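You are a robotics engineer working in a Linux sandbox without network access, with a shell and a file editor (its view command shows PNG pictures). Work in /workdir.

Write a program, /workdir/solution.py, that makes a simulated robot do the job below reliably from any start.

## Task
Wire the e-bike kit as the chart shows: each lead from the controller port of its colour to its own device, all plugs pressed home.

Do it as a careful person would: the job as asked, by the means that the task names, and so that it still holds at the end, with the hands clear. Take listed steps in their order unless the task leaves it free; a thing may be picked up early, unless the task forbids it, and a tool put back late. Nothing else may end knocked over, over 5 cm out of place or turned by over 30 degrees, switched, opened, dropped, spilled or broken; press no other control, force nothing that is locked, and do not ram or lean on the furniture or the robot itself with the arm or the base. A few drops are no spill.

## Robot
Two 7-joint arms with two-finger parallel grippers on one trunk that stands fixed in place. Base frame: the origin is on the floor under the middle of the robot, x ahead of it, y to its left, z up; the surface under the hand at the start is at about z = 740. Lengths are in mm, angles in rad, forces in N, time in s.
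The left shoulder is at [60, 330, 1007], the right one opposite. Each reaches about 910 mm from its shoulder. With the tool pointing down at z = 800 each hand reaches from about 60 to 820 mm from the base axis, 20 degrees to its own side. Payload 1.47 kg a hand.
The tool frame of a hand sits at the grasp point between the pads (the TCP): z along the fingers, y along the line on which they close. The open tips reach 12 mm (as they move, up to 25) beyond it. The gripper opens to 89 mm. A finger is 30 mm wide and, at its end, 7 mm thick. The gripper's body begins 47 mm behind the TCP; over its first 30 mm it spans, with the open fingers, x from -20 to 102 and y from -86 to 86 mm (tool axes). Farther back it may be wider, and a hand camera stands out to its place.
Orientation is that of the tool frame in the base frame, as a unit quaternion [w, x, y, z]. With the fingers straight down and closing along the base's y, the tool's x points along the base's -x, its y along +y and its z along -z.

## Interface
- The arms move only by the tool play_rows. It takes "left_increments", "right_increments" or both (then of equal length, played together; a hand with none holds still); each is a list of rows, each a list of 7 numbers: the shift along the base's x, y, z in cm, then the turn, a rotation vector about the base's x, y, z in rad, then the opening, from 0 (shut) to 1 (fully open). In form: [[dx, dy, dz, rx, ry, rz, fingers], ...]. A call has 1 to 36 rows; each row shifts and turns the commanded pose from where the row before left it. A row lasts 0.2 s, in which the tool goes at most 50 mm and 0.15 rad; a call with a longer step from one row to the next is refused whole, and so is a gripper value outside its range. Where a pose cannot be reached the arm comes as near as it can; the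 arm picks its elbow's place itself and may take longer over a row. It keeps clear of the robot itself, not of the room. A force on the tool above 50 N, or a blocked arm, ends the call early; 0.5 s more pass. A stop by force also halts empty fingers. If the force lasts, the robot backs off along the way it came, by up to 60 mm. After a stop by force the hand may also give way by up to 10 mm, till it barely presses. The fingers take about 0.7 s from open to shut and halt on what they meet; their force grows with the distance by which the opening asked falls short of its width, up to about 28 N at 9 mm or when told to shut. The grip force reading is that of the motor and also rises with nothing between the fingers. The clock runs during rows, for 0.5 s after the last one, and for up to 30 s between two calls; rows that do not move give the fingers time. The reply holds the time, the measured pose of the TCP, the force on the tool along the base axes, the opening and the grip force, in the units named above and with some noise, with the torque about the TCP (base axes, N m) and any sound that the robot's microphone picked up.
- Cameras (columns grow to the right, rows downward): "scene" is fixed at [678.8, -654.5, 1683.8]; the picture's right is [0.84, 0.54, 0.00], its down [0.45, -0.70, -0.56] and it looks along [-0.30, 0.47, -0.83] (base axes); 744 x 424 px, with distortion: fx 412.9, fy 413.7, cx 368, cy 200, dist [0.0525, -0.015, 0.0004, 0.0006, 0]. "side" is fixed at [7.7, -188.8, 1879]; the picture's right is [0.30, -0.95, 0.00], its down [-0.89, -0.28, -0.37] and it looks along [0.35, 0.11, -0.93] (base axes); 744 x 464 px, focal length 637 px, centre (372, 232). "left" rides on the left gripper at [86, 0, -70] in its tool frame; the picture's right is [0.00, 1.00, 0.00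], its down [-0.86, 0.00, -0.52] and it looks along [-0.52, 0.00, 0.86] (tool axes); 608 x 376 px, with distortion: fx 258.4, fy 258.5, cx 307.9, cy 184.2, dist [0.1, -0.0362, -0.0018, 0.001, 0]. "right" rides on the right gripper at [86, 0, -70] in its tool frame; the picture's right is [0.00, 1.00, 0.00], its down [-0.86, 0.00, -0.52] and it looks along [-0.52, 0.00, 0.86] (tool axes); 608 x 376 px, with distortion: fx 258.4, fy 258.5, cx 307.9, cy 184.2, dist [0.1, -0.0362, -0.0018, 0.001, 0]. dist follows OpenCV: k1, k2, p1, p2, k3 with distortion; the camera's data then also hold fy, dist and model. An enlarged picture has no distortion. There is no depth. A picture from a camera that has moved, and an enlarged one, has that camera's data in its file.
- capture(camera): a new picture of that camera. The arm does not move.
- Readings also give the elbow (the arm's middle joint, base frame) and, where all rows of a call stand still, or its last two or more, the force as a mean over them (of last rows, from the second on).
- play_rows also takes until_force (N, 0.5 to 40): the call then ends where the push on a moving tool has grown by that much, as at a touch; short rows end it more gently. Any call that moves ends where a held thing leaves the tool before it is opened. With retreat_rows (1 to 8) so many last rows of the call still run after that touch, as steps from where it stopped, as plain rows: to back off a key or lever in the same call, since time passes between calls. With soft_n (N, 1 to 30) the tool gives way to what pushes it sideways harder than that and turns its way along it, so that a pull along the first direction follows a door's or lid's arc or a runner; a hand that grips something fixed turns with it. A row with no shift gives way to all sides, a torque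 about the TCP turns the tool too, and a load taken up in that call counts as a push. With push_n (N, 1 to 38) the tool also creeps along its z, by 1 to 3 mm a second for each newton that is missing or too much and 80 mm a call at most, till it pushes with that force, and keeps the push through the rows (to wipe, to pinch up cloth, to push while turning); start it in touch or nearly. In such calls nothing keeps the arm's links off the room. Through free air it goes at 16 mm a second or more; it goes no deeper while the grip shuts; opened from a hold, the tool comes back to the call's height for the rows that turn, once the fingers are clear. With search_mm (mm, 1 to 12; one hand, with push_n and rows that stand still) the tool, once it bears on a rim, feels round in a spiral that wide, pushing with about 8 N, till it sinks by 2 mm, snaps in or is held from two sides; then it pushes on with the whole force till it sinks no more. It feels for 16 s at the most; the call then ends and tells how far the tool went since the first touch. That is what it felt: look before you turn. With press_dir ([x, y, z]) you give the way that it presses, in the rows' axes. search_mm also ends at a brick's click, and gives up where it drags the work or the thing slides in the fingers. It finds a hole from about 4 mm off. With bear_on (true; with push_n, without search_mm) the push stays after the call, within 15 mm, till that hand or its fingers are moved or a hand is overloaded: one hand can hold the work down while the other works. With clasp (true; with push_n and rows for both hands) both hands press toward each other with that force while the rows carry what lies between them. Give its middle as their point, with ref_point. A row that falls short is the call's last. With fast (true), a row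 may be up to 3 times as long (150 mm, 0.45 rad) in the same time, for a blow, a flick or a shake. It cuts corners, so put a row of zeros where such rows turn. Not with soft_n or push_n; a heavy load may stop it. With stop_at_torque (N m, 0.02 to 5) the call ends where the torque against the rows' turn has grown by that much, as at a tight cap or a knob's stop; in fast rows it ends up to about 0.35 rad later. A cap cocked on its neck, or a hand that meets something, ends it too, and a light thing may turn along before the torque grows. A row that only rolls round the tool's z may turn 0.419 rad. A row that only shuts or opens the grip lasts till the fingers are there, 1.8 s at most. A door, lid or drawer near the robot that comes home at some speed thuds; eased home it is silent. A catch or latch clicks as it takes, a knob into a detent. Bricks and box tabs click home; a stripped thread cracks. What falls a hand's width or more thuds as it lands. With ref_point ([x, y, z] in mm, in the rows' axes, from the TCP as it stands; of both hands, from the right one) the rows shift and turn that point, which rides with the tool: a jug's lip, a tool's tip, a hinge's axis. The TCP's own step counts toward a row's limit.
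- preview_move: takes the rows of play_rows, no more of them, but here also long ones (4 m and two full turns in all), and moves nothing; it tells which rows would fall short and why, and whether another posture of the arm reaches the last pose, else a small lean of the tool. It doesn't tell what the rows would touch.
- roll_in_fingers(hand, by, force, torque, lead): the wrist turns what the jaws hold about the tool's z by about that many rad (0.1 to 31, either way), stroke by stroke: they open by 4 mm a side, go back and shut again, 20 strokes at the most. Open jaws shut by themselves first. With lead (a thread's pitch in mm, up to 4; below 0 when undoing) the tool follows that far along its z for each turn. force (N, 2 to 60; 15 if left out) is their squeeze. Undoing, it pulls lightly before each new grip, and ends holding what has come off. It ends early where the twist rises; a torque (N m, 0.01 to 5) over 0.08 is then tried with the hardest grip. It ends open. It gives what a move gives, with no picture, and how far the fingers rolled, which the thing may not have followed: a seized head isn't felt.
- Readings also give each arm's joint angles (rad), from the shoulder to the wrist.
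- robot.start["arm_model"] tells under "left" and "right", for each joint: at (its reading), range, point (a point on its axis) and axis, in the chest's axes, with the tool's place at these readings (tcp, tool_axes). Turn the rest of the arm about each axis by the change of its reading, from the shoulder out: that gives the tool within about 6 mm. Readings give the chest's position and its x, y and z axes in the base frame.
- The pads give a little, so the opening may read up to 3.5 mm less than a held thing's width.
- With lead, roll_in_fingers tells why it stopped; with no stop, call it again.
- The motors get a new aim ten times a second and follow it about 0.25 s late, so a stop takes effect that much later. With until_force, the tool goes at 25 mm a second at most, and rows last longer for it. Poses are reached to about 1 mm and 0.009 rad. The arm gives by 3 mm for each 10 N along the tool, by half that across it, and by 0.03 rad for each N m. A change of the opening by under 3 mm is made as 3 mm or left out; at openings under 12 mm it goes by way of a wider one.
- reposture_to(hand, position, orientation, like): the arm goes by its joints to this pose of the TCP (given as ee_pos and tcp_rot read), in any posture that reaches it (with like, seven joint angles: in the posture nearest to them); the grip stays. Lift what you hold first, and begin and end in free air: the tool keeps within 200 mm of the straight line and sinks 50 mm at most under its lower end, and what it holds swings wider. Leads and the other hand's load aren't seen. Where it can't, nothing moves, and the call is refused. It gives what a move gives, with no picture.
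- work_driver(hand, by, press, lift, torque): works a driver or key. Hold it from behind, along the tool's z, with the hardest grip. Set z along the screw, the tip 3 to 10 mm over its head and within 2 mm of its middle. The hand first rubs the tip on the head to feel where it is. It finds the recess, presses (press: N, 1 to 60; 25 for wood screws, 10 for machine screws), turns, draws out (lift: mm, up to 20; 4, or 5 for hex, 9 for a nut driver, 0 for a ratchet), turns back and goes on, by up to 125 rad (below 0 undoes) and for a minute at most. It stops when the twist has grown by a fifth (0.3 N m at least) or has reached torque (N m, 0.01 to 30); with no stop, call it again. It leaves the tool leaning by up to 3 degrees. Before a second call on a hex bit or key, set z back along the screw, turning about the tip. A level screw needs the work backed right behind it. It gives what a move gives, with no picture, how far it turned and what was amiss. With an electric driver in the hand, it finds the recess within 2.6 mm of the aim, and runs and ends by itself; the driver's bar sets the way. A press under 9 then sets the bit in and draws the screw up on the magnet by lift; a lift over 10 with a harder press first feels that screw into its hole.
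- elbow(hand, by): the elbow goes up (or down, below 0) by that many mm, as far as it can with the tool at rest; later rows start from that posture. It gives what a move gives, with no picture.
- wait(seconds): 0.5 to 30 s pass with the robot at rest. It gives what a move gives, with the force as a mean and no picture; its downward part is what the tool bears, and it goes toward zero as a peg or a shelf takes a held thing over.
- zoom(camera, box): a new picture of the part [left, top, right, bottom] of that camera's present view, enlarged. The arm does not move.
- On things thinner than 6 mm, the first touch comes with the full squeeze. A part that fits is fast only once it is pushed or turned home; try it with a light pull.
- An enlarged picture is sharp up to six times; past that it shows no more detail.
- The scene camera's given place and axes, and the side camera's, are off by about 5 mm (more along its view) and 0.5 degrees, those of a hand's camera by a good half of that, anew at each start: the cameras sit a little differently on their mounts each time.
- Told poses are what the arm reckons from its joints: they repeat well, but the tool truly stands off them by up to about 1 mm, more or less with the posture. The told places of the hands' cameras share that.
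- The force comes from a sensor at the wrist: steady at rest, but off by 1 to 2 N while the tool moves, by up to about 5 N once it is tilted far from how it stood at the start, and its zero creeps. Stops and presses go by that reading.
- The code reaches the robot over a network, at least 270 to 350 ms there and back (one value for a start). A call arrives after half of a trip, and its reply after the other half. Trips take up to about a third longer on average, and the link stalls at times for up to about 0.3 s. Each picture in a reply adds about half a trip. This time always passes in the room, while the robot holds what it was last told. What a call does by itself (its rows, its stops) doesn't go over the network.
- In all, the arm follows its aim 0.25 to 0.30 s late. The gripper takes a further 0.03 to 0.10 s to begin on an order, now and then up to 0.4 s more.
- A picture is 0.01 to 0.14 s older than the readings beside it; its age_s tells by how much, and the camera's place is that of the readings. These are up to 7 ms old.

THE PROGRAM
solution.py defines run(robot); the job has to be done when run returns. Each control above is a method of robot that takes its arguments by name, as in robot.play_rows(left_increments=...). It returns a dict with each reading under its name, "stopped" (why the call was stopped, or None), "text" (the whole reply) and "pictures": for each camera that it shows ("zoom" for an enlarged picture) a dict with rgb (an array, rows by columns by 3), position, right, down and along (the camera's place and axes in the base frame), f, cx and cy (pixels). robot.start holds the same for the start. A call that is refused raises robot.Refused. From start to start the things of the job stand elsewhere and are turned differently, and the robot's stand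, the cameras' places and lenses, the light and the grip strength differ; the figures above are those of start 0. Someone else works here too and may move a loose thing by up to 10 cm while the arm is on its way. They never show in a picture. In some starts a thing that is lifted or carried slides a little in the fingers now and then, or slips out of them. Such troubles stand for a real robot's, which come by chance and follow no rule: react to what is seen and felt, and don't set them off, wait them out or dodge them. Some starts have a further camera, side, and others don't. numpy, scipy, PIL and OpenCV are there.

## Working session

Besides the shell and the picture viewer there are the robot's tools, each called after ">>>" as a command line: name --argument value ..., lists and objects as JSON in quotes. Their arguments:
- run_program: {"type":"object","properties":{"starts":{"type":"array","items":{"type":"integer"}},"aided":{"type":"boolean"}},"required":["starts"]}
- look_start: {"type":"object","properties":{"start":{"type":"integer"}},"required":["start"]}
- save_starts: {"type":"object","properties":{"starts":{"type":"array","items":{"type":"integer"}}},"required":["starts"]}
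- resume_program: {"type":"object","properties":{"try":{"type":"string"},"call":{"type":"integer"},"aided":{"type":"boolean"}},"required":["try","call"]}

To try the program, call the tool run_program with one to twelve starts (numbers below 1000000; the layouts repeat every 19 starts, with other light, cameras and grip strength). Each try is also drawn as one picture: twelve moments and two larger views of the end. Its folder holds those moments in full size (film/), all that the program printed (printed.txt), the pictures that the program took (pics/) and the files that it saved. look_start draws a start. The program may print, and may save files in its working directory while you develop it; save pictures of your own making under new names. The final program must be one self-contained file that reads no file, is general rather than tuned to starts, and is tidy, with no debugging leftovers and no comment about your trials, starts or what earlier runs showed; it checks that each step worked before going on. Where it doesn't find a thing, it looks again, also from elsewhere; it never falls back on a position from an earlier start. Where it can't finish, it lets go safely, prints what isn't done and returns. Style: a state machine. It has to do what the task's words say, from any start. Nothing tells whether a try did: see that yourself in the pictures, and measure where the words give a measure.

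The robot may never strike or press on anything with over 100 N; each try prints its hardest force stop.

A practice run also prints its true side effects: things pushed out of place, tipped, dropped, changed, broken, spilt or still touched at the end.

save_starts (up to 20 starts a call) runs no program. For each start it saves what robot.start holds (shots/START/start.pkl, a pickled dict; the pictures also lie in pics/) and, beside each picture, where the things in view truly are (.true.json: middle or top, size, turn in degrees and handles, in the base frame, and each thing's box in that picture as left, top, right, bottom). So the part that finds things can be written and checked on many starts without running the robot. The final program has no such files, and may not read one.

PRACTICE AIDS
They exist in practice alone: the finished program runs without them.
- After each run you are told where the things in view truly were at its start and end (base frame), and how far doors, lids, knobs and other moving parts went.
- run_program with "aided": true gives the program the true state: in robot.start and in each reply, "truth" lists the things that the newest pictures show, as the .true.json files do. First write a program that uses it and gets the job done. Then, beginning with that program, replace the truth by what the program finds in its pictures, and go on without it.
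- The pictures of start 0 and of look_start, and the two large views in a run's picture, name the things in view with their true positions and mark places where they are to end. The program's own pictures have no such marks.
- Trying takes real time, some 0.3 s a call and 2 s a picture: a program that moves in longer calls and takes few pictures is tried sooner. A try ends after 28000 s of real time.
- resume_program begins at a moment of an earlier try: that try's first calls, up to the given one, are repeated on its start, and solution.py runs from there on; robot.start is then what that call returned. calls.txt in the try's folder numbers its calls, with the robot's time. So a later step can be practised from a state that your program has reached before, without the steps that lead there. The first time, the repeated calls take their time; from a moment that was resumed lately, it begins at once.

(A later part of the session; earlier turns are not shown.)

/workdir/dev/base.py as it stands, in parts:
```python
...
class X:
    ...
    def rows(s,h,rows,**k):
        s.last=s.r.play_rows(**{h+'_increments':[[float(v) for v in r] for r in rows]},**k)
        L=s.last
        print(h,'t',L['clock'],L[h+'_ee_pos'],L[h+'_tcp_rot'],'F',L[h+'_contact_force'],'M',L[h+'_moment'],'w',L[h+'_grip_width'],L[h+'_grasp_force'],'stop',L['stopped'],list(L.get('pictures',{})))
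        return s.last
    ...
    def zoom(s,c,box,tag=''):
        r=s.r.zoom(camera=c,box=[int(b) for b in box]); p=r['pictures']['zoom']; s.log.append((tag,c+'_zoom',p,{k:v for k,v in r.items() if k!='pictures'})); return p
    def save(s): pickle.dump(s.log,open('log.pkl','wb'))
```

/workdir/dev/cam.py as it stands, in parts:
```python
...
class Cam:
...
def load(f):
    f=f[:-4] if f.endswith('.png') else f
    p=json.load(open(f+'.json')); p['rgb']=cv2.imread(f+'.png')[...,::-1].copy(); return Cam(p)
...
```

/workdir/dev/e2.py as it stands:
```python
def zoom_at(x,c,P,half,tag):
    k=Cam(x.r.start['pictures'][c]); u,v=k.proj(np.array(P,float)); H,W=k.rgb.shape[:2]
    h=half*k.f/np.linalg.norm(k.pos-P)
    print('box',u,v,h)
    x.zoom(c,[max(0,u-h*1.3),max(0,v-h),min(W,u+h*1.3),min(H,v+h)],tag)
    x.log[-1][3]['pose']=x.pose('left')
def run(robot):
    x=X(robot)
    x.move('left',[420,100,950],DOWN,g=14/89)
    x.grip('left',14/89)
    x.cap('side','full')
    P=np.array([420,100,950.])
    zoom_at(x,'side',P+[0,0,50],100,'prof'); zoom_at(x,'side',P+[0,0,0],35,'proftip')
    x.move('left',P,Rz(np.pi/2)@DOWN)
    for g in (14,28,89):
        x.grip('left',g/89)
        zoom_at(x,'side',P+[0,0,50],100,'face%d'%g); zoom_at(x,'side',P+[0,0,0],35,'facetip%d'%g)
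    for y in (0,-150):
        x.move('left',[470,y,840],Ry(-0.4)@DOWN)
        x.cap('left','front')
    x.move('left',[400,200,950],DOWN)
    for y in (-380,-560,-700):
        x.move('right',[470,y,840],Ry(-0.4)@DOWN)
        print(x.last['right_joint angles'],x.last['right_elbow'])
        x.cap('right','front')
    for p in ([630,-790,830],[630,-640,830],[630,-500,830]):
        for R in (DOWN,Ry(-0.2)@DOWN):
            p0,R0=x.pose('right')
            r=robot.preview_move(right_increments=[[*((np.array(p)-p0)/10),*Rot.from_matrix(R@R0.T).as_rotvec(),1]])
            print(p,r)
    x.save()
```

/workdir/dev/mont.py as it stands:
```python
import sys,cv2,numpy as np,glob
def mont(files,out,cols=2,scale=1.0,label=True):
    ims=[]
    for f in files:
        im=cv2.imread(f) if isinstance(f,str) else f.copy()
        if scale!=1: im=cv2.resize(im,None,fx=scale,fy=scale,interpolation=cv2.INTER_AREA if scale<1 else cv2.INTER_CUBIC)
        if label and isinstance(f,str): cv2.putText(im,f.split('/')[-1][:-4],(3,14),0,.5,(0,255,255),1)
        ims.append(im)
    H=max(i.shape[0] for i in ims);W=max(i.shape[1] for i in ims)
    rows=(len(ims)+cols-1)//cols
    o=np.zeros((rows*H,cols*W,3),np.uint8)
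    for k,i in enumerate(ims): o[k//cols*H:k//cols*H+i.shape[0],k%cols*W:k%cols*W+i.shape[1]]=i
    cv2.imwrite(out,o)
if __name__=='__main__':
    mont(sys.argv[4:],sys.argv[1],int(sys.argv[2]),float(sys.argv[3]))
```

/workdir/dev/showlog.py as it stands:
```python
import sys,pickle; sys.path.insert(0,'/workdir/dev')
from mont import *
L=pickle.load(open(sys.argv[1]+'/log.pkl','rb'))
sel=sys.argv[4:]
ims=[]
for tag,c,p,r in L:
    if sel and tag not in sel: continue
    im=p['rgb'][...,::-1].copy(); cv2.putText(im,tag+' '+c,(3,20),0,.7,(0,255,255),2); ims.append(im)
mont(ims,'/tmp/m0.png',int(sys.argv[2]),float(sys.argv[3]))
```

View /tmp/m0.png

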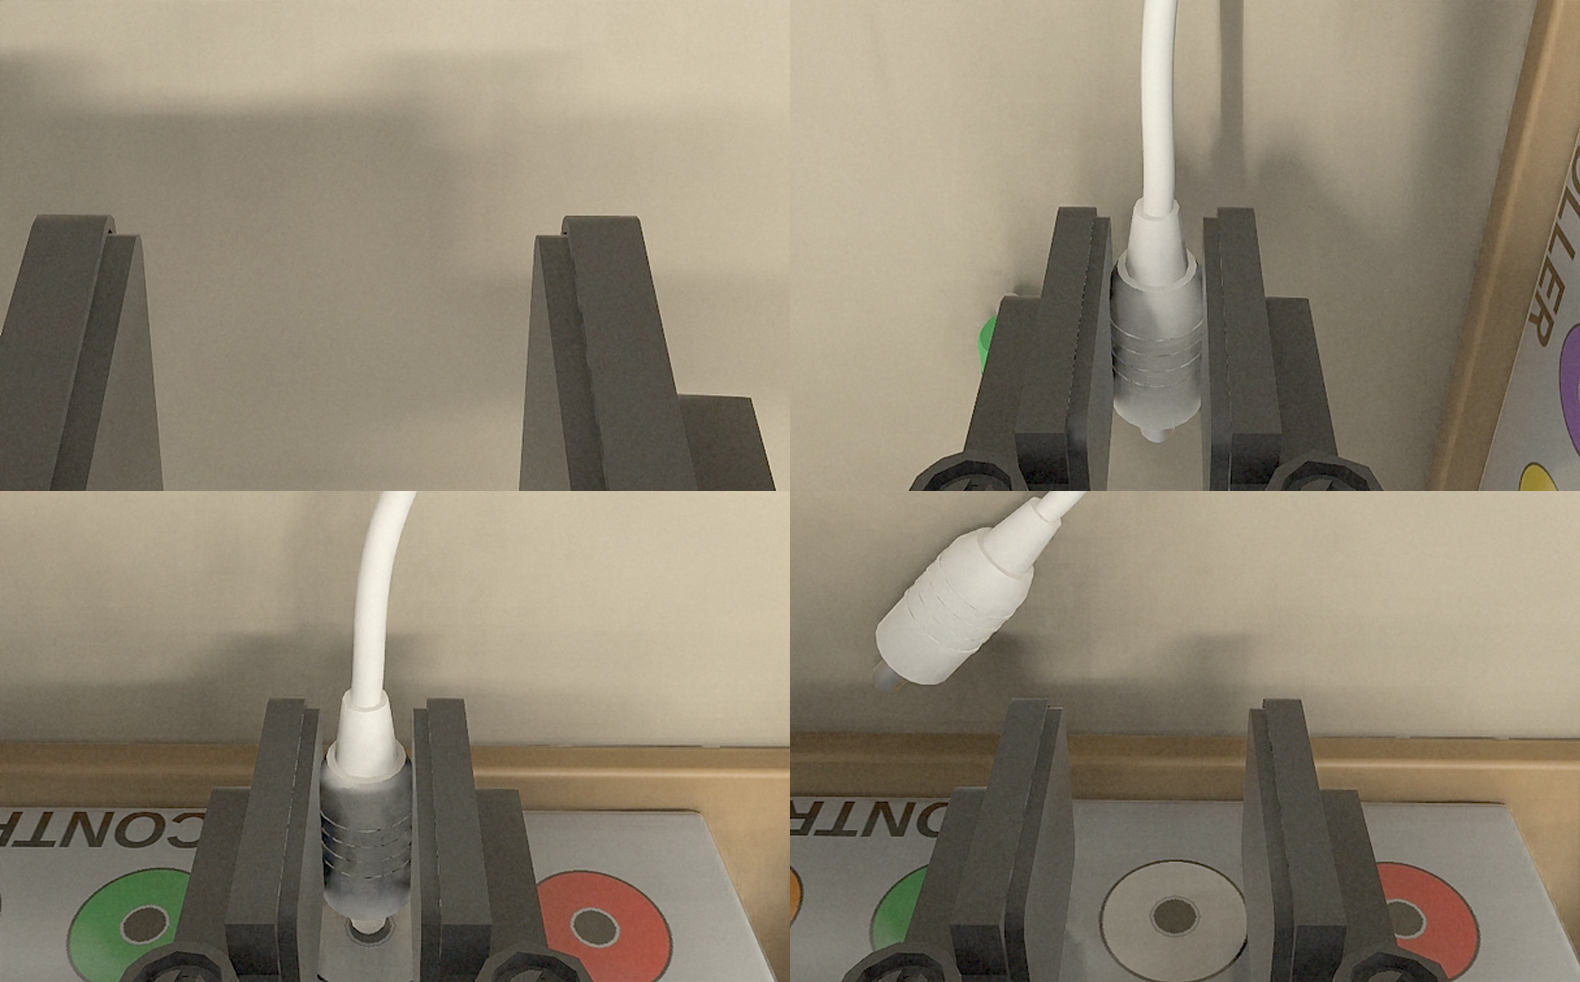

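>>> resume_program --try "runs/005_start0" --call 26

```text
start 0: the program ran to its end; ended at 63 s after 22 calls; force stops 0; side effects: none; picture: runs/006_start0/film.png
truly, at the start (base frame, mm): red lead middle [232.0, 217.0, 743.0]; red plug middle [225.0, 36.0, 747.0], turned 180.0 degrees; red plug middle [224.0, 399.0, 747.0], turned 0.0 degrees; green lead middle [392.0, -275.0, 743.0]; green plug middle [385.0, -93.0, 747.0], turned 0.0 degrees; green plug middle [385.0, -457.0, 747.0], turned 180.0 degrees; white lead middle [427.0, 135.0, 743.0]; white plug middle [425.0, -47.0, 747.0], turned -179.0 degrees; white plug middle [415.0, 316.0, 747.0], turned 2.0 degrees; purple lead middle [246.0, -230.0, 743.0]; purple plug middle [225.0, -49.0, 747.0], turned 5.0 degrees; purple plug middle [253.0, -411.0, 747.0], turned -176.0 degrees; orange lead middle [449.0, -374.0, 743.0]; orange plug middle [439.0, -192.0, 747.0], turned 1.0 degrees; orange plug middle [445.0, -556.0, 747.0], turned -179.0 degrees; yellow lead middle [343.0, 283.0, 743.0]
truly, at the end (base frame, mm): red lead middle [232.0, 217.0, 743.0]; red plug middle [225.0, 36.0, 747.0], turned 180.0 degrees; red plug middle [224.0, 399.0, 747.0], turned 0.0 degrees; green lead middle [392.0, -275.0, 743.0]; green plug middle [385.0, -93.0, 747.0], turned 0.0 degrees; green plug middle [385.0, -457.0, 747.0], turned 180.0 degrees; white lead middle [388.0, 164.0, 751.0]; white plug middle [472.0, 42.0, 776.0], turned 89.0 degrees; white plug middle [419.0, 333.0, 747.0], turned -27.0 degrees; purple lead middle [246.0, -230.0, 743.0]; purple plug middle [225.0, -49.0, 747.0], turned 5.0 degrees; purple plug middle [253.0, -411.0, 747.0], turned -176.0 degrees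; orange lead middle [449.0, -374.0, 743.0]; orange plug middle [439.0, -192.0, 747.0], turned 1.0 degrees; orange plug middle [445.0, -556.0, 747.0], turned -179.0 degrees; yellow lead middle [342.0, 283.0, 743.0]
 [0.01, 0.01, 0.02] w 14.4 27.7 stop None []
['clock: 36.0']
right t 37.5 [456.8, 42.9, 795.3] [0.002, -0.002, 1.0, -0.001] F [0.0, 0.0, 0.0] M [0.0, 0.0, 0.0] w 14.4 28.1 stop None []
['clock: 37.5']
right t 38.9 [458.1, 42.5, 795.7] [0.002, -0.002, 1.0, -0.001] F [-0.7, -0.3, 1.0] M [-0.02, 0.0, 0.0] w 14.4 27.5 stop None []
['clock: 38.9']
right t 40.4 [459.2, 42.5, 795.6] [0.001, -0.002, 1.0, -0.002] F [-2.7, -1.5, 1.4] M [0.01, 0.02, -0.03] w 14.4 28.0 stop None []
['clock: 40.4']
right t 41.9 [459.7, 42.5, 795.6] [0.001, -0.002, 1.0, -0.002] F [-4.0, -1.8, 1.7] M [-0.04, 0.01, -0.05] w 14.4 27.9 stop None []
['clock: 41.9']
right t 43.3 [460.6, 42.8, 795.7] [0.0, -0.001, 1.0, -0.003] F [-5.5, -3.5, 2.5] M [-0.03, 0.04, -0.07] w 14.4 27.9 stop None []
['clock: 43.3']
right t 44.8 [460.7, 42.7, 795.8] [-0.001, -0.002, 1.0, -0.003] F [-7.5, -3.3, 2.9] M [-0.04, 0.03, -0.07] w 14.4 27.8 stop None []
['clock: 44.8']
right t 46.3 [462.3, 42.7, 796.0] [-0.002, -0.002, 1.0, -0.003] F [-9.2, -4.2, 4.3] M [-0.06, 0.05, -0.09] w 14.4 28.2 stop None []
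['clock: 46.3']
right t 47.7 [462.7, 42.7, 796.0] [-0.003, -0.002, 1.0, -0.004] F [-10.8, -4.6, 5.5] M [-0.06, 0.08, -0.1] w 14.4 28.2 stop None []
['clock: 47.7']
right t 49.2 [463.0, 42.7, 796.0] [-0.004, -0.001, 1.0, -0.004] F [-12.5, -5.7, 6.2] M [-0.07, 0.1, -0.12] w 14.4 28.2 stop None []
['clock: 49.2']
right t 50.6 [463.2, 42.6, 796.0] [-0.005, -0.002, 1.0, -0.004] F [-13.6, -4.9, 6.1] M [-0.07, 0.08, -0.11] w 14.4 28.7 stop None []
['clock: 50.6']
right t 52.1 [464.0, 42.7, 796.1] [-0.005, -0.002, 1.0, -0.004] F [-15.8, -6.2, 7.8] M [-0.07, 0.11, -0.14] w 14.4 28.2 stop None []
['clock: 52.1']
right t 53.6 [467.8, 42.7, 795.9] [-0.003, -0.002, 1.0, -0.003] F [-11.8, -4.4, 5.7] M [-0.07, 0.1, -0.09] w 14.4 28.0 stop None []
['clock: 53.6', 'heard: snap']
right t 55.0 [467.8, 42.7, 795.9] [-0.004, -0.002, 1.0, -0.003] F [-14.3, -5.0, 6.8] M [-0.07, 0.12, -0.1] w 14.4 27.9 stop None []
['clock: 55.0']
right t 57.0 [467.8, 42.7, 795.8] [-0.004, -0.002, 1.0, -0.003] F [-11.9, -4.5, 5.7] M [-0.07, 0.1, -0.09] w 14.4 27.9 stop None []
right t 58.7 [467.8, 42.7, 795.8] [-0.003, -0.002, 1.0, -0.004] F [-0.2, -0.1, 0.3] M [0.02, -0.01, 0.01] w 25.9 0.1 stop None []
right t 60.7 [473.0, 43.0, 855.5] [0.004, -0.002, 1.0, 0.001] F [-0.2, -0.3, 0.0] M [0.04, -0.01, 0.01] w 25.9 0.0 stop None []
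right t 62.1 [379.9, 40.2, 879.6] [0.005, -0.002, 1.0, 0.002] F [0.0, -0.5, 0.0] M [0.07, 0.02, 0.01] w 25.9 0.1 stop None []
```

```bash
cd /workdir; R=$(ls -d runs/* | tail -1); echo $R; cat $R/printed.txt | grep -v "^\['clock: [0-9.]*'\]" | cut -c1-230; python3 dev/showlog.py $R 3 0.8
```

```text
runs/006_start0
(array([440.7,  39.8, 794.9]), array([[-0.999984  , -0.00399596,  0.00400396],
       [-0.00400396,  0.99999   , -0.00199198],
       [-0.00399596, -0.00200798, -0.99999   ]]))
right t 34.5 [450.5, 43.0, 795.6] [0.002, -0.002, 1.0, -0.001] F [0.1, -0.3, 0.1] M [0.04, 0.02, 0.0] w 14.4 27.9 stop None []
right t 36.0 [455.6, 43.3, 795.4] [0.002, -0.002, 1.0, -0.001] F [0.1, 0.0, 0.2] M [0.01, 0.01, 0.02] w 14.4 27.7 stop None []
right t 37.5 [456.8, 42.9, 795.3] [0.002, -0.002, 1.0, -0.001] F [0.0, 0.0, 0.0] M [0.0, 0.0, 0.0] w 14.4 28.1 stop None []
right t 38.9 [458.1, 42.5, 795.7] [0.002, -0.002, 1.0, -0.001] F [-0.7, -0.3, 1.0] M [-0.02, 0.0, 0.0] w 14.4 27.5 stop None []
right t 40.4 [459.2, 42.5, 795.6] [0.001, -0.002, 1.0, -0.002] F [-2.7, -1.5, 1.4] M [0.01, 0.02, -0.03] w 14.4 28.0 stop None []
right t 41.9 [459.7, 42.5, 795.6] [0.001, -0.002, 1.0, -0.002] F [-4.0, -1.8, 1.7] M [-0.04, 0.01, -0.05] w 14.4 27.9 stop None []
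right t 43.3 [460.6, 42.8, 795.7] [0.0, -0.001, 1.0, -0.003] F [-5.5, -3.5, 2.5] M [-0.03, 0.04, -0.07] w 14.4 27.9 stop None []
right t 44.8 [460.7, 42.7, 795.8] [-0.001, -0.002, 1.0, -0.003] F [-7.5, -3.3, 2.9] M [-0.04, 0.03, -0.07] w 14.4 27.8 stop None []
right t 46.3 [462.3, 42.7, 796.0] [-0.002, -0.002, 1.0, -0.003] F [-9.2, -4.2, 4.3] M [-0.06, 0.05, -0.09] w 14.4 28.2 stop None []
right t 47.7 [462.7, 42.7, 796.0] [-0.003, -0.002, 1.0, -0.004] F [-10.8, -4.6, 5.5] M [-0.06, 0.08, -0.1] w 14.4 28.2 stop None []
right t 49.2 [463.0, 42.7, 796.0] [-0.004, -0.001, 1.0, -0.004] F [-12.5, -5.7, 6.2] M [-0.07, 0.1, -0.12] w 14.4 28.2 stop None []
right t 50.6 [463.2, 42.6, 796.0] [-0.005, -0.002, 1.0, -0.004] F [-13.6, -4.9, 6.1] M [-0.07, 0.08, -0.11] w 14.4 28.7 stop None []
right t 52.1 [464.0, 42.7, 796.1] [-0.005, -0.002, 1.0, -0.004] F [-15.8, -6.2, 7.8] M [-0.07, 0.11, -0.14] w 14.4 28.2 stop None []
right t 53.6 [467.8, 42.7, 795.9] [-0.003, -0.002, 1.0, -0.003] F [-11.8, -4.4, 5.7] M [-0.07, 0.1, -0.09] w 14.4 28.0 stop None []
['clock: 53.6', 'heard: snap']
right t 55.0 [467.8, 42.7, 795.9] [-0.004, -0.002, 1.0, -0.003] F [-14.3, -5.0, 6.8] M [-0.07, 0.12, -0.1] w 14.4 27.9 stop None []
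right t 57.0 [467.8, 42.7, 795.8] [-0.004, -0.002, 1.0, -0.003] F [-11.9, -4.5, 5.7] M [-0.07, 0.1, -0.09] w 14.4 27.9 stop None []
right t 58.7 [467.8, 42.7, 795.8] [-0.003, -0.002, 1.0, -0.004] F [-0.2, -0.1, 0.3] M [0.02, -0.01, 0.01] w 25.9 0.1 stop None []
right t 60.7 [473.0, 43.0, 855.5] [0.004, -0.002, 1.0, 0.001] F [-0.2, -0.3, 0.0] M [0.04, -0.01, 0.01] w 25.9 0.0 stop None []
right t 62.1 [379.9, 40.2, 879.6] [0.005, -0.002, 1.0, 0.002] F [0.0, -0.5, 0.0] M [0.07, 0.02, 0.01] w 25.9 0.1 stop None []
```

View /tmp/m0.png

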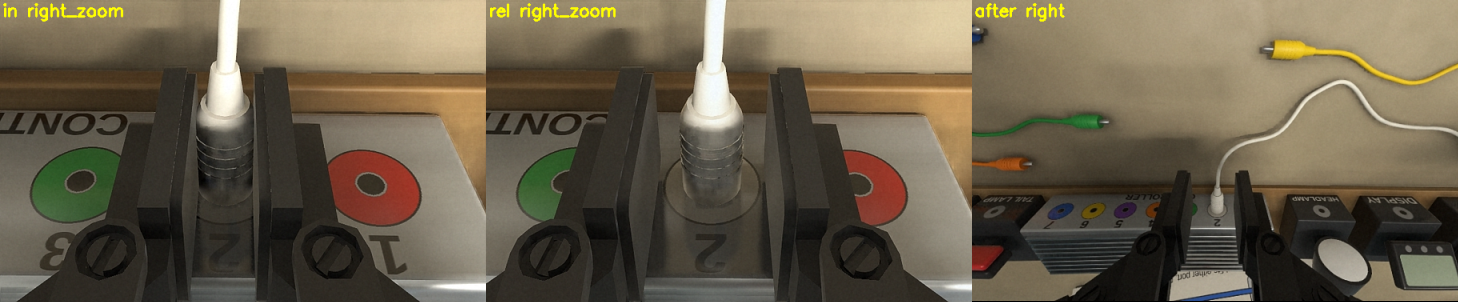

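```bash
cd /workdir; cat > dev/e5.py <<'EOF'
def run(robot):
    x=X(robot); h='right'; x.g[h]=0
    cur=np.array([440.7,39.8,795.0])
    Z=[[0,0,0,0,0,0,0]]
    import io,contextlib
    def go(p,n=1,tag=None):
        nonlocal cur
        d=(np.array(p)-cur)/10/n; cur=np.array(p,float)
        with contextlib.redirect_stdout(io.StringIO()): L=x.rows(h,[[*d,0,0,0,0]]*n+Z*2)
        if tag: print(tag,cur,L[h+'_ee_pos'],L[h+'_contact_force'],L.get('heard'),L['stopped'])
    c=np.array([0,42.4,795.7])
    for off in ([0,0,0],[0,2,0],[0,3,0],[0,4,0],[0,5,0],[0,-3,0],[0,-4,0],[0,0,3],[0,0,4],[0,0,-3],[0,0,-4],[0,0,-5.5]):
        go(c+off+[450,0,0]); go(c+off+[462,0,0],4,str(off)); go(c+off+[465,0,0],2,'   more');
        go(c+off+[450,0,0])
    go(c+[450,0,0]); go(c+[450,0,0],1,'pre')
    for i in range(3):
        x.rows(h,[[0.1,0,0,0,0,0,0]]*34,until_force=(22,26,26)[i]); print(x.last.get('heard'))
        if x.last.get('heard'):break
    x.rows(h,Z*3)
    for i in range(12):
        x.rows(h,[[-0.15,0,0,0,0,0,0]]+Z*2); print(x.last.get('heard'))
    x.zoom(h,[250,180,370,330],'out')
    x.save()
EOF
cat dev/base.py dev/cam.py dev/e5.py > solution.py
```

```text
(no output)
```

>>> resume_program --try "runs/005_start0" --call 26

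```text
start 0: the program ran to its end; ended at 142 s after 65 calls; force stops 0; side effects: eb white lead a is still touched; picture: runs/007_start0/film.png
truly, at the start (base frame, mm): red lead middle [232.0, 217.0, 743.0]; red plug middle [225.0, 36.0, 747.0], turned 180.0 degrees; red plug middle [224.0, 399.0, 747.0], turned 0.0 degrees; green lead middle [392.0, -275.0, 743.0]; green plug middle [385.0, -93.0, 747.0], turned 0.0 degrees; green plug middle [385.0, -457.0, 747.0], turned 180.0 degrees; white lead middle [427.0, 135.0, 743.0]; white plug middle [425.0, -47.0, 747.0], turned -179.0 degrees; white plug middle [415.0, 316.0, 747.0], turned 2.0 degrees; purple lead middle [246.0, -230.0, 743.0]; purple plug middle [225.0, -49.0, 747.0], turned 5.0 degrees; purple plug middle [253.0, -411.0, 747.0], turned -176.0 degrees; orange lead middle [449.0, -374.0, 743.0]; orange plug middle [439.0, -192.0, 747.0], turned 1.0 degrees; orange plug middle [445.0, -556.0, 747.0], turned -179.0 degrees; yellow lead middle [343.0, 283.0, 743.0]
truly, at the end (base frame, mm): red lead middle [232.0, 217.0, 743.0]; red plug middle [225.0, 36.0, 747.0], turned 180.0 degrees; red plug middle [224.0, 399.0, 747.0], turned 0.0 degrees; green lead middle [392.0, -275.0, 743.0]; green plug middle [385.0, -93.0, 747.0], turned 0.0 degrees; green plug middle [385.0, -457.0, 747.0], turned 180.0 degrees; white lead middle [379.0, 165.0, 751.0]; white plug middle [454.0, 42.0, 776.0], turned 73.0 degrees; white plug middle [419.0, 333.0, 747.0], turned -27.0 degrees; purple lead middle [246.0, -230.0, 743.0]; purple plug middle [225.0, -49.0, 747.0], turned 5.0 degrees; purple plug middle [253.0, -411.0, 747.0], turned -176.0 degrees; orange lead middle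 [449.0, -374.0, 743.0]; orange plug middle [439.0, -192.0, 747.0], turned 1.0 degrees; orange plug middle [445.0, -556.0, 747.0], turned -179.0 degrees; yellow lead middle [342.0, 283.0, 743.0]
one None
   more [465.   42.4 792.7] [458.4, 43.3, 792.4] [-10.7, -2.6, 2.7] None None
[0, 0, -4] [462.   42.4 791.7] [458.6, 42.9, 791.5] [-5.4, -1.0, 1.1] None None
   more [465.   42.4 791.7] [458.9, 43.9, 790.7] [-10.4, -2.1, 1.6] None None
[0, 0, -5.5] [462.   42.4 790.2] [458.7, 42.9, 789.8] [-5.3, -1.1, 0.6] None None
   more [465.   42.4 790.2] [458.9, 43.2, 789.5] [-10.2, -2.4, 2.6] None None
pre [450.   42.4 795.7] [450.0, 42.4, 796.3] [0.1, -0.3, -0.3] None None
right t 122.5 [468.0, 42.6, 796.2] [-0.003, -0.002, 1.0, -0.003] F [-0.5, -0.3, -0.6] M [0.02, 0.02, 0.01] w 14.4 27.6 stop stopped in row 30 (right hand): the force on the tool changed by as much as was asked; the commanded pose now lies on the row's line, as far along as the tool got []
snap
right t 124.0 [467.9, 42.5, 796.0] [0.001, -0.002, 1.0, 0.0] F [-0.4, -0.4, -0.8] M [0.03, 0.03, 0.0] w 14.4 28.4 stop None []
right t 125.5 [467.8, 42.5, 796.0] [0.002, -0.002, 1.0, 0.0] F [2.9, 0.0, -1.7] M [0.04, 0.02, 0.01] w 14.4 28.4 stop None []
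None
right t 126.9 [467.7, 42.5, 795.9] [0.004, -0.002, 1.0, 0.002] F [4.7, 1.4, -2.8] M [0.05, 0.0, 0.04] w 14.4 28.3 stop None []
None
right t 128.4 [467.7, 42.5, 795.8] [0.005, -0.001, 1.0, 0.002] F [7.1, 1.8, -3.8] M [0.07, -0.05, 0.05] w 14.4 27.8 stop None []
None
right t 129.9 [467.5, 42.4, 795.8] [0.006, -0.001, 1.0, 0.002] F [9.0, 2.0, -4.5] M [0.08, -0.07, 0.07] w 14.4 27.6 stop None []
None
right t 131.3 [465.8, 42.4, 795.8] [0.006, -0.001, 1.0, 0.002] F [9.2, 1.7, -3.9] M [0.08, -0.05, 0.06] w 14.4 28.3 stop None []
None
right t 132.8 [464.3, 42.4, 796.0] [0.006, -0.001, 1.0, 0.003] F [9.1, 2.2, -4.1] M [0.09, -0.04, 0.07] w 14.4 28.5 stop None []
None
right t 134.3 [457.6, 42.7, 795.9] [0.003, -0.002, 1.0, 0.001] F [0.0, -0.1, -0.1] M [0.02, 0.02, 0.02] w 14.4 28.0 stop None []
pop
right t 135.7 [456.2, 42.6, 795.8] [0.003, -0.002, 1.0, 0.001] F [0.0, -0.3, -0.2] M [0.05, 0.02, 0.02] w 14.4 28.1 stop None []
None
right t 137.2 [455.4, 42.2, 796.0] [0.003, -0.002, 1.0, 0.001] F [0.7, 0.1, -0.3] M [-0.01, 0.11, 0.0] w 14.4 27.7 stop None []
None
right t 138.6 [453.5, 42.7, 795.8] [0.003, -0.002, 1.0, 0.001] F [0.4, 0.0, -0.4] M [0.01, 0.07, 0.01] w 14.4 28.2 stop None []
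None
right t 140.1 [452.4, 42.7, 795.4] [0.003, -0.002, 1.0, 0.001] F [0.3, -0.2, -0.3] M [0.04, 0.05, 0.01] w 14.4 28.4 stop None []
None
right t 141.6 [450.5, 42.9, 795.8] [0.003, -0.002, 1.0, 0.001] F [0.2, -0.2, -0.2] M [0.03, 0.03, 0.03] w 14.4 28.1 stop None []
None
```

```bash
cd /workdir; R=$(ls -d runs/* | tail -1); echo $R; cat $R/printed.txt | grep -v "^None" | cut -c1-150
```

```text
runs/007_start0
[0, 0, 0] [462.   42.4 795.7] [460.1, 42.8, 795.9] [-4.6, -1.5, 1.7] None None
   more [465.   42.4 795.7] [460.7, 42.9, 796.1] [-8.9, -3.9, 4.1] None None
[0, 2, 0] [462.   44.4 795.7] [460.1, 43.0, 795.7] [-5.6, -4.2, 2.0] None None
   more [465.   44.4 795.7] [460.7, 42.8, 795.7] [-8.5, -4.6, 2.6] None None
[0, 3, 0] [462.   45.4 795.7] [458.3, 46.4, 795.5] [-6.7, -1.4, 1.6] None None
   more [465.   45.4 795.7] [458.4, 46.7, 795.3] [-10.4, -2.5, 2.7] None None
[0, 4, 0] [462.   46.4 795.7] [458.1, 47.0, 795.4] [-6.3, -2.4, 0.9] None None
   more [465.   46.4 795.7] [458.2, 47.1, 795.3] [-10.8, -2.9, 2.8] None None
[0, 5, 0] [462.   47.4 795.7] [458.3, 48.5, 795.2] [-6.0, -0.9, 1.1] None None
   more [465.   47.4 795.7] [458.5, 49.0, 794.9] [-9.7, -1.3, 2.4] None None
[0, -3, 0] [462.   39.4 795.7] [459.3, 42.0, 795.6] [-3.3, 2.5, -0.5] None None
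   more [465.   39.4 795.7] [460.9, 42.4, 795.8] [-6.5, 1.7, 0.3] None None
[0, -4, 0] [462.   38.4 795.7] [458.1, 39.0, 795.1] [-6.5, -1.3, 1.9] None None
   more [465.   38.4 795.7] [460.6, 42.1, 795.7] [-5.6, 3.4, 0.5] None None
[0, 0, 3] [462.   42.4 798.7] [459.3, 42.5, 796.5] [-3.3, -0.5, -2.4] None None
   more [465.   42.4 798.7] [460.7, 42.7, 796.6] [-5.0, -1.1, -3.0] None None
[0, 0, 4] [462.   42.4 799.7] [459.2, 42.7, 798.2] [-3.2, -0.8, -1.3] None None
   more [465.   42.4 799.7] [460.8, 42.4, 797.1] [-5.7, -1.3, -2.3] None None
[0, 0, -3] [462.   42.4 792.7] [458.3, 43.0, 792.6] [-5.9, -1.5, 1.5] None None
   more [465.   42.4 792.7] [458.4, 43.3, 792.4] [-10.7, -2.6, 2.7] None None
[0, 0, -4] [462.   42.4 791.7] [458.6, 42.9, 791.5] [-5.4, -1.0, 1.1] None None
   more [465.   42.4 791.7] [458.9, 43.9, 790.7] [-10.4, -2.1, 1.6] None None
[0, 0, -5.5] [462.   42.4 790.2] [458.7, 42.9, 789.8] [-5.3, -1.1, 0.6] None None
   more [465.   42.4 790.2] [458.9, 43.2, 789.5] [-10.2, -2.4, 2.6] None None
pre [450.   42.4 795.7] [450.0, 42.4, 796.3] [0.1, -0.3, -0.3] None None
right t 122.5 [468.0, 42.6, 796.2] [-0.003, -0.002, 1.0, -0.003] F [-0.5, -0.3, -0.6] M [0.02, 0.02, 0.01] w 14.4 27.6 stop stopped in row 30 (right h
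snap
right t 124.0 [467.9, 42.5, 796.0] [0.001, -0.002, 1.0, 0.0] F [-0.4, -0.4, -0.8] M [0.03, 0.03, 0.0] w 14.4 28.4 stop None []
right t 125.5 [467.8, 42.5, 796.0] [0.002, -0.002, 1.0, 0.0] F [2.9, 0.0, -1.7] M [0.04, 0.02, 0.01] w 14.4 28.4 stop None []
right t 126.9 [467.7, 42.5, 795.9] [0.004, -0.002, 1.0, 0.002] F [4.7, 1.4, -2.8] M [0.05, 0.0, 0.04] w 14.4 28.3 stop None []
right t 128.4 [467.7, 42.5, 795.8] [0.005, -0.001, 1.0, 0.002] F [7.1, 1.8, -3.8] M [0.07, -0.05, 0.05] w 14.4 27.8 stop None []
right t 129.9 [467.5, 42.4, 795.8] [0.006, -0.001, 1.0, 0.002] F [9.0, 2.0, -4.5] M [0.08, -0.07, 0.07] w 14.4 27.6 stop None []
right t 131.3 [465.8, 42.4, 795.8] [0.006, -0.001, 1.0, 0.002] F [9.2, 1.7, -3.9] M [0.08, -0.05, 0.06] w 14.4 28.3 stop None []
right t 132.8 [464.3, 42.4, 796.0] [0.006, -0.001, 1.0, 0.003] F [9.1, 2.2, -4.1] M [0.09, -0.04, 0.07] w 14.4 28.5 stop None []
right t 134.3 [457.6, 42.7, 795.9] [0.003, -0.002, 1.0, 0.001] F [0.0, -0.1, -0.1] M [0.02, 0.02, 0.02] w 14.4 28.0 stop None []
pop
right t 135.7 [456.2, 42.6, 795.8] [0.003, -0.002, 1.0, 0.001] F [0.0, -0.3, -0.2] M [0.05, 0.02, 0.02] w 14.4 28.1 stop None []
right t 137.2 [455.4, 42.2, 796.0] [0.003, -0.002, 1.0, 0.001] F [0.7, 0.1, -0.3] M [-0.01, 0.11, 0.0] w 14.4 27.7 stop None []
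right t 138.6 [453.5, 42.7, 795.8] [0.003, -0.002, 1.0, 0.001] F [0.4, 0.0, -0.4] M [0.01, 0.07, 0.01] w 14.4 28.2 stop None []
right t 140.1 [452.4, 42.7, 795.4] [0.003, -0.002, 1.0, 0.001] F [0.3, -0.2, -0.3] M [0.04, 0.05, 0.01] w 14.4 28.4 stop None []
right t 141.6 [450.5, 42.9, 795.8] [0.003, -0.002, 1.0, 0.001] F [0.2, -0.2, -0.2] M [0.03, 0.03, 0.03] w 14.4 28.1 stop None []
```

```bash
cd /workdir
cat > /tmp/a.py <<'EOF'
import sys,pickle; sys.path.insert(0,'/workdir/dev')
from cam import *; from mont import mont
np.set_printoptions(precision=4,suppress=True,linewidth=200)
ims=[]
for s in range(19):
    d=pickle.load(open(f'shots/{s}/start.pkl','rb'))
    for h in('left','right'):
        m=d['arm_model'][h]; T=np.array(m['tool_axes']); p=d['pictures'][h]; c=Cam(p)
        if s<3: print(s,h,T@(c.pos-d[h+'_ee_pos']),(c.R@T.T).ravel(),p['f'],p['cx'],p['cy'],p['dist'],d[h+'_grip_width'],d[h+'_joint angles'][6],m['axis'][6])
        ims.append(p['rgb'])
    if s>=3: print(s,d['left_joint angles'][6],d['right_joint angles'][6],d['pictures']['left']['cx'],d['pictures']['left']['dist'][0],end=' | ')
m=np.median(np.array(ims),0).astype(np.uint8)
a=(255*(m[215:376,30:580,::-1]/255.)**.6).astype(np.uint8)
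a=cv2.resize(a,None,fx=3,fy=3,interpolation=cv2.INTER_CUBIC)
for u in range(40,580,20):
    cv2.line(a,((u-30)*3+1,0),((u-30)*3+1,12),(0,0,255));cv2.putText(a,str(u),((u-30)*3-8,24),0,.35,(0,0,255))
for v in range(220,376,20):
    cv2.line(a,(0,(v-215)*3+1),(1650,(v-215)*3+1),(0,120,120));cv2.putText(a,str(v),(820,(v-215)*3),0,.35,(0,0,255))
cv2.imwrite('/tmp/m0.png',a)
EOF
python3 /tmp/a.py
```

```text
0 left [ 86.0998  -0.3993 -70.2002] [ 0.0003  1.      0.     -0.8565  0.0002 -0.5162 -0.5162  0.0001  0.8565] 258.4 307.9 184.2 [ 0.1    -0.0362 -0.0018  0.001   0.    ] 88.8 -2.457 [0.0, -0.0005, 1.0]
0 right [ 86.6461   0.3543 -70.1907] [ 0.0003  1.     -0.0001 -0.8563  0.0001 -0.5164 -0.5164  0.0002  0.8563] 258.4 307.9 184.2 [ 0.1    -0.0362 -0.0018  0.001   0.    ] 88.8 -2.443 [0.0022, 0.0009, -1.0]
1 left [ 85.9719   0.5407 -70.534 ] [-0.0004  1.      0.0001 -0.8559 -0.0003 -0.5172 -0.5172 -0.0003  0.8559] 258.4 307.9 184.2 [ 0.1    -0.0362 -0.0018  0.001   0.    ] 88.8 -2.709 [-0.0004, -0.0007, 1.0]
1 right [ 86.2651  -0.5407 -70.1435] [-0.0004  1.      0.0001 -0.856  -0.0003 -0.5169 -0.5169 -0.0003  0.856 ] 258.4 307.9 184.2 [ 0.1    -0.0362 -0.0018  0.001   0.    ] 88.8 -2.433 [0.0005, 0.0006, -1.0]
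2 left [ 86.2284  -0.6725 -70.2654] [-0.0004  1.      0.0006 -0.8558 -0.     -0.5173 -0.5173 -0.0007  0.8558] 258.4 307.9 184.2 [ 0.1    -0.0362 -0.0018  0.001   0.    ] 88.9 -2.67 [0.0004, 0.0001, 1.0]
2 right [ 86.621    0.1173 -70.074 ] [-0.0002  1.      0.0008 -0.8558  0.0002 -0.5173 -0.5173 -0.0008  0.8558] 258.4 307.9 184.2 [ 0.1    -0.0362 -0.0018  0.001   0.    ] 88.9 -2.402 [-0.0003, 0.0, -1.0]
3 -2.676 -2.416 307.9 0.1 | 4 -2.62 -2.426 307.9 0.1 | 5 -2.354 2.463 307.9 0.1 | 6 -2.519 -2.433 307.9 0.1 | 7 -2.747 -2.484 307.9 0.1 | 8 -2.457 -2.44 307.9 0.1 | 9 -2.386 -2.609 307.9 0.1 | 10 -2.426 -2.442 307.9 0.1 | 11 -2.414 -2.428 307.9 0.1 | 12 -2.651 -2.416 307.9 0.1 | 13 -2.457 -2.414 307.9 0.1 | 14 -2.672 -2.443 307.9 0.1 | 15 -2.468 -2.803 307.9 0.1 | 16 -2.747 -2.419 307.9 0.1 | 17 2.601 -2.416 307.9 0.1 | 18 -2.705 -2.431 307.9 0.1 | 
```

View /tmp/m0.png

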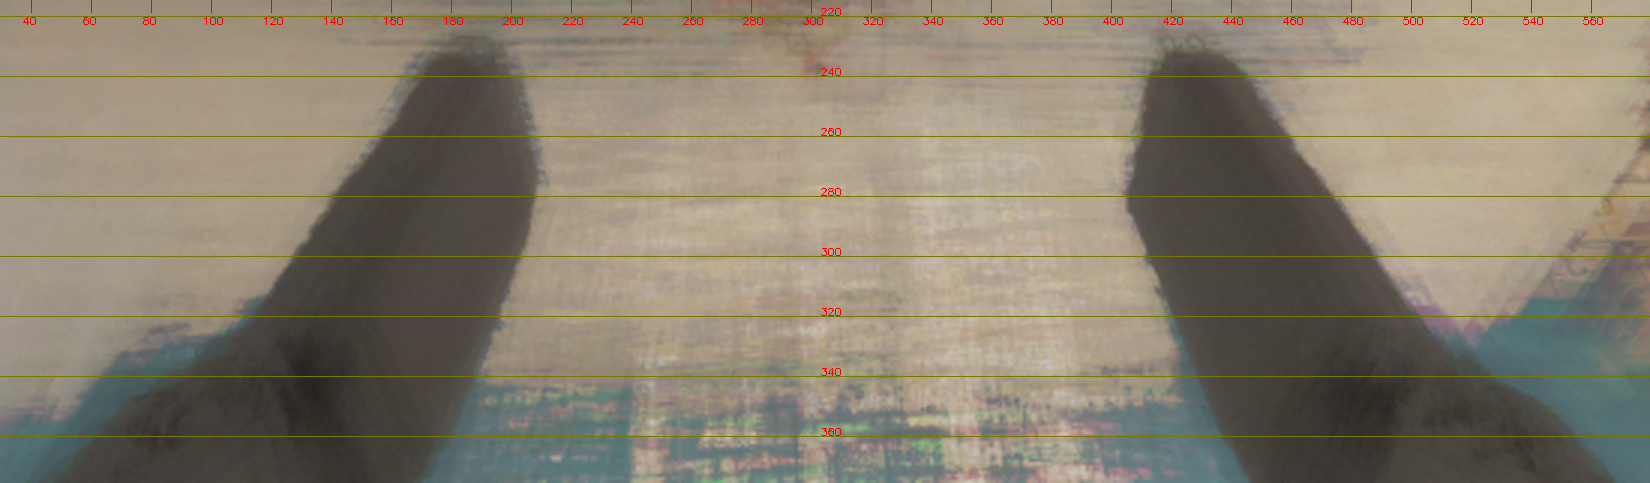

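>>> save_starts --starts '[19,20,21,22,23,24,25,26,27,28,29,30,31,32,33,34,35,36,37,38]'

```text
shots/19: start.pkl, pics/000_scene.true.json, pics/000_right.true.json, pics/000_left.true.json, pics/000_side.true.json
shots/20: start.pkl, pics/000_scene.true.json, pics/000_right.true.json, pics/000_left.true.json, pics/000_side.true.json
shots/21: start.pkl, pics/000_scene.true.json, pics/000_right.true.json, pics/000_left.true.json, pics/000_side.true.json
shots/22: start.pkl, pics/000_scene.true.json, pics/000_right.true.json, pics/000_left.true.json, pics/000_side.true.json
shots/23: start.pkl, pics/000_scene.true.json, pics/000_right.true.json, pics/000_left.true.json, pics/000_side.true.json
shots/24: start.pkl, pics/000_scene.true.json, pics/000_right.true.json, pics/000_left.true.json, pics/000_side.true.json
shots/25: start.pkl, pics/000_scene.true.json, pics/000_right.true.json, pics/000_left.true.json, pics/000_side.true.json
shots/26: start.pkl, pics/000_scene.true.json, pics/000_right.true.json, pics/000_left.true.json, pics/000_side.true.json
shots/27: start.pkl, pics/000_scene.true.json, pics/000_right.true.json, pics/000_left.true.json, pics/000_side.true.json
shots/28: start.pkl, pics/000_scene.true.json, pics/000_right.true.json, pics/000_left.true.json, pics/000_side.true.json
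shots/29: start.pkl, pics/000_scene.true.json, pics/000_right.true.json, pics/000_left.true.json, pics/000_side.true.json
shots/30: start.pkl, pics/000_scene.true.json, pics/000_right.true.json, pics/000_left.true.json, pics/000_side.true.json
shots/31: start.pkl, pics/000_scene.true.json, pics/000_right.true.json, pics/000_left.true.json, pics/000_side.true.json
shots/32: start.pkl, pics/000_scene.true.json, pics/000_right.true.json, pics/000_left.true.json, pics/000_side.true.json
shots/33: start.pkl, pics/000_scene.true.json, pics/000_right.true.json, pics/000_left.true.json, pics/000_side.true.json
shots/34: start.pkl, pics/000_scene.true.json, pics/000_right.true.json, pics/000_left.true.json, pics/000_side.true.json
shots/35: start.pkl, pics/000_scene.true.json, pics/000_right.true.json, pics/000_left.true.json, pics/000_side.true.json
shots/36: start.pkl, pics/000_scene.true.json, pics/000_right.true.json, pics/000_left.true.json, pics/000_side.true.json
shots/37: start.pkl, pics/000_scene.true.json, pics/000_right.true.json, pics/000_left.true.json, pics/000_side.true.json
shots/38: start.pkl, pics/000_scene.true.json, pics/000_right.true.json, pics/000_left.true.json, pics/000_side.true.json
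```

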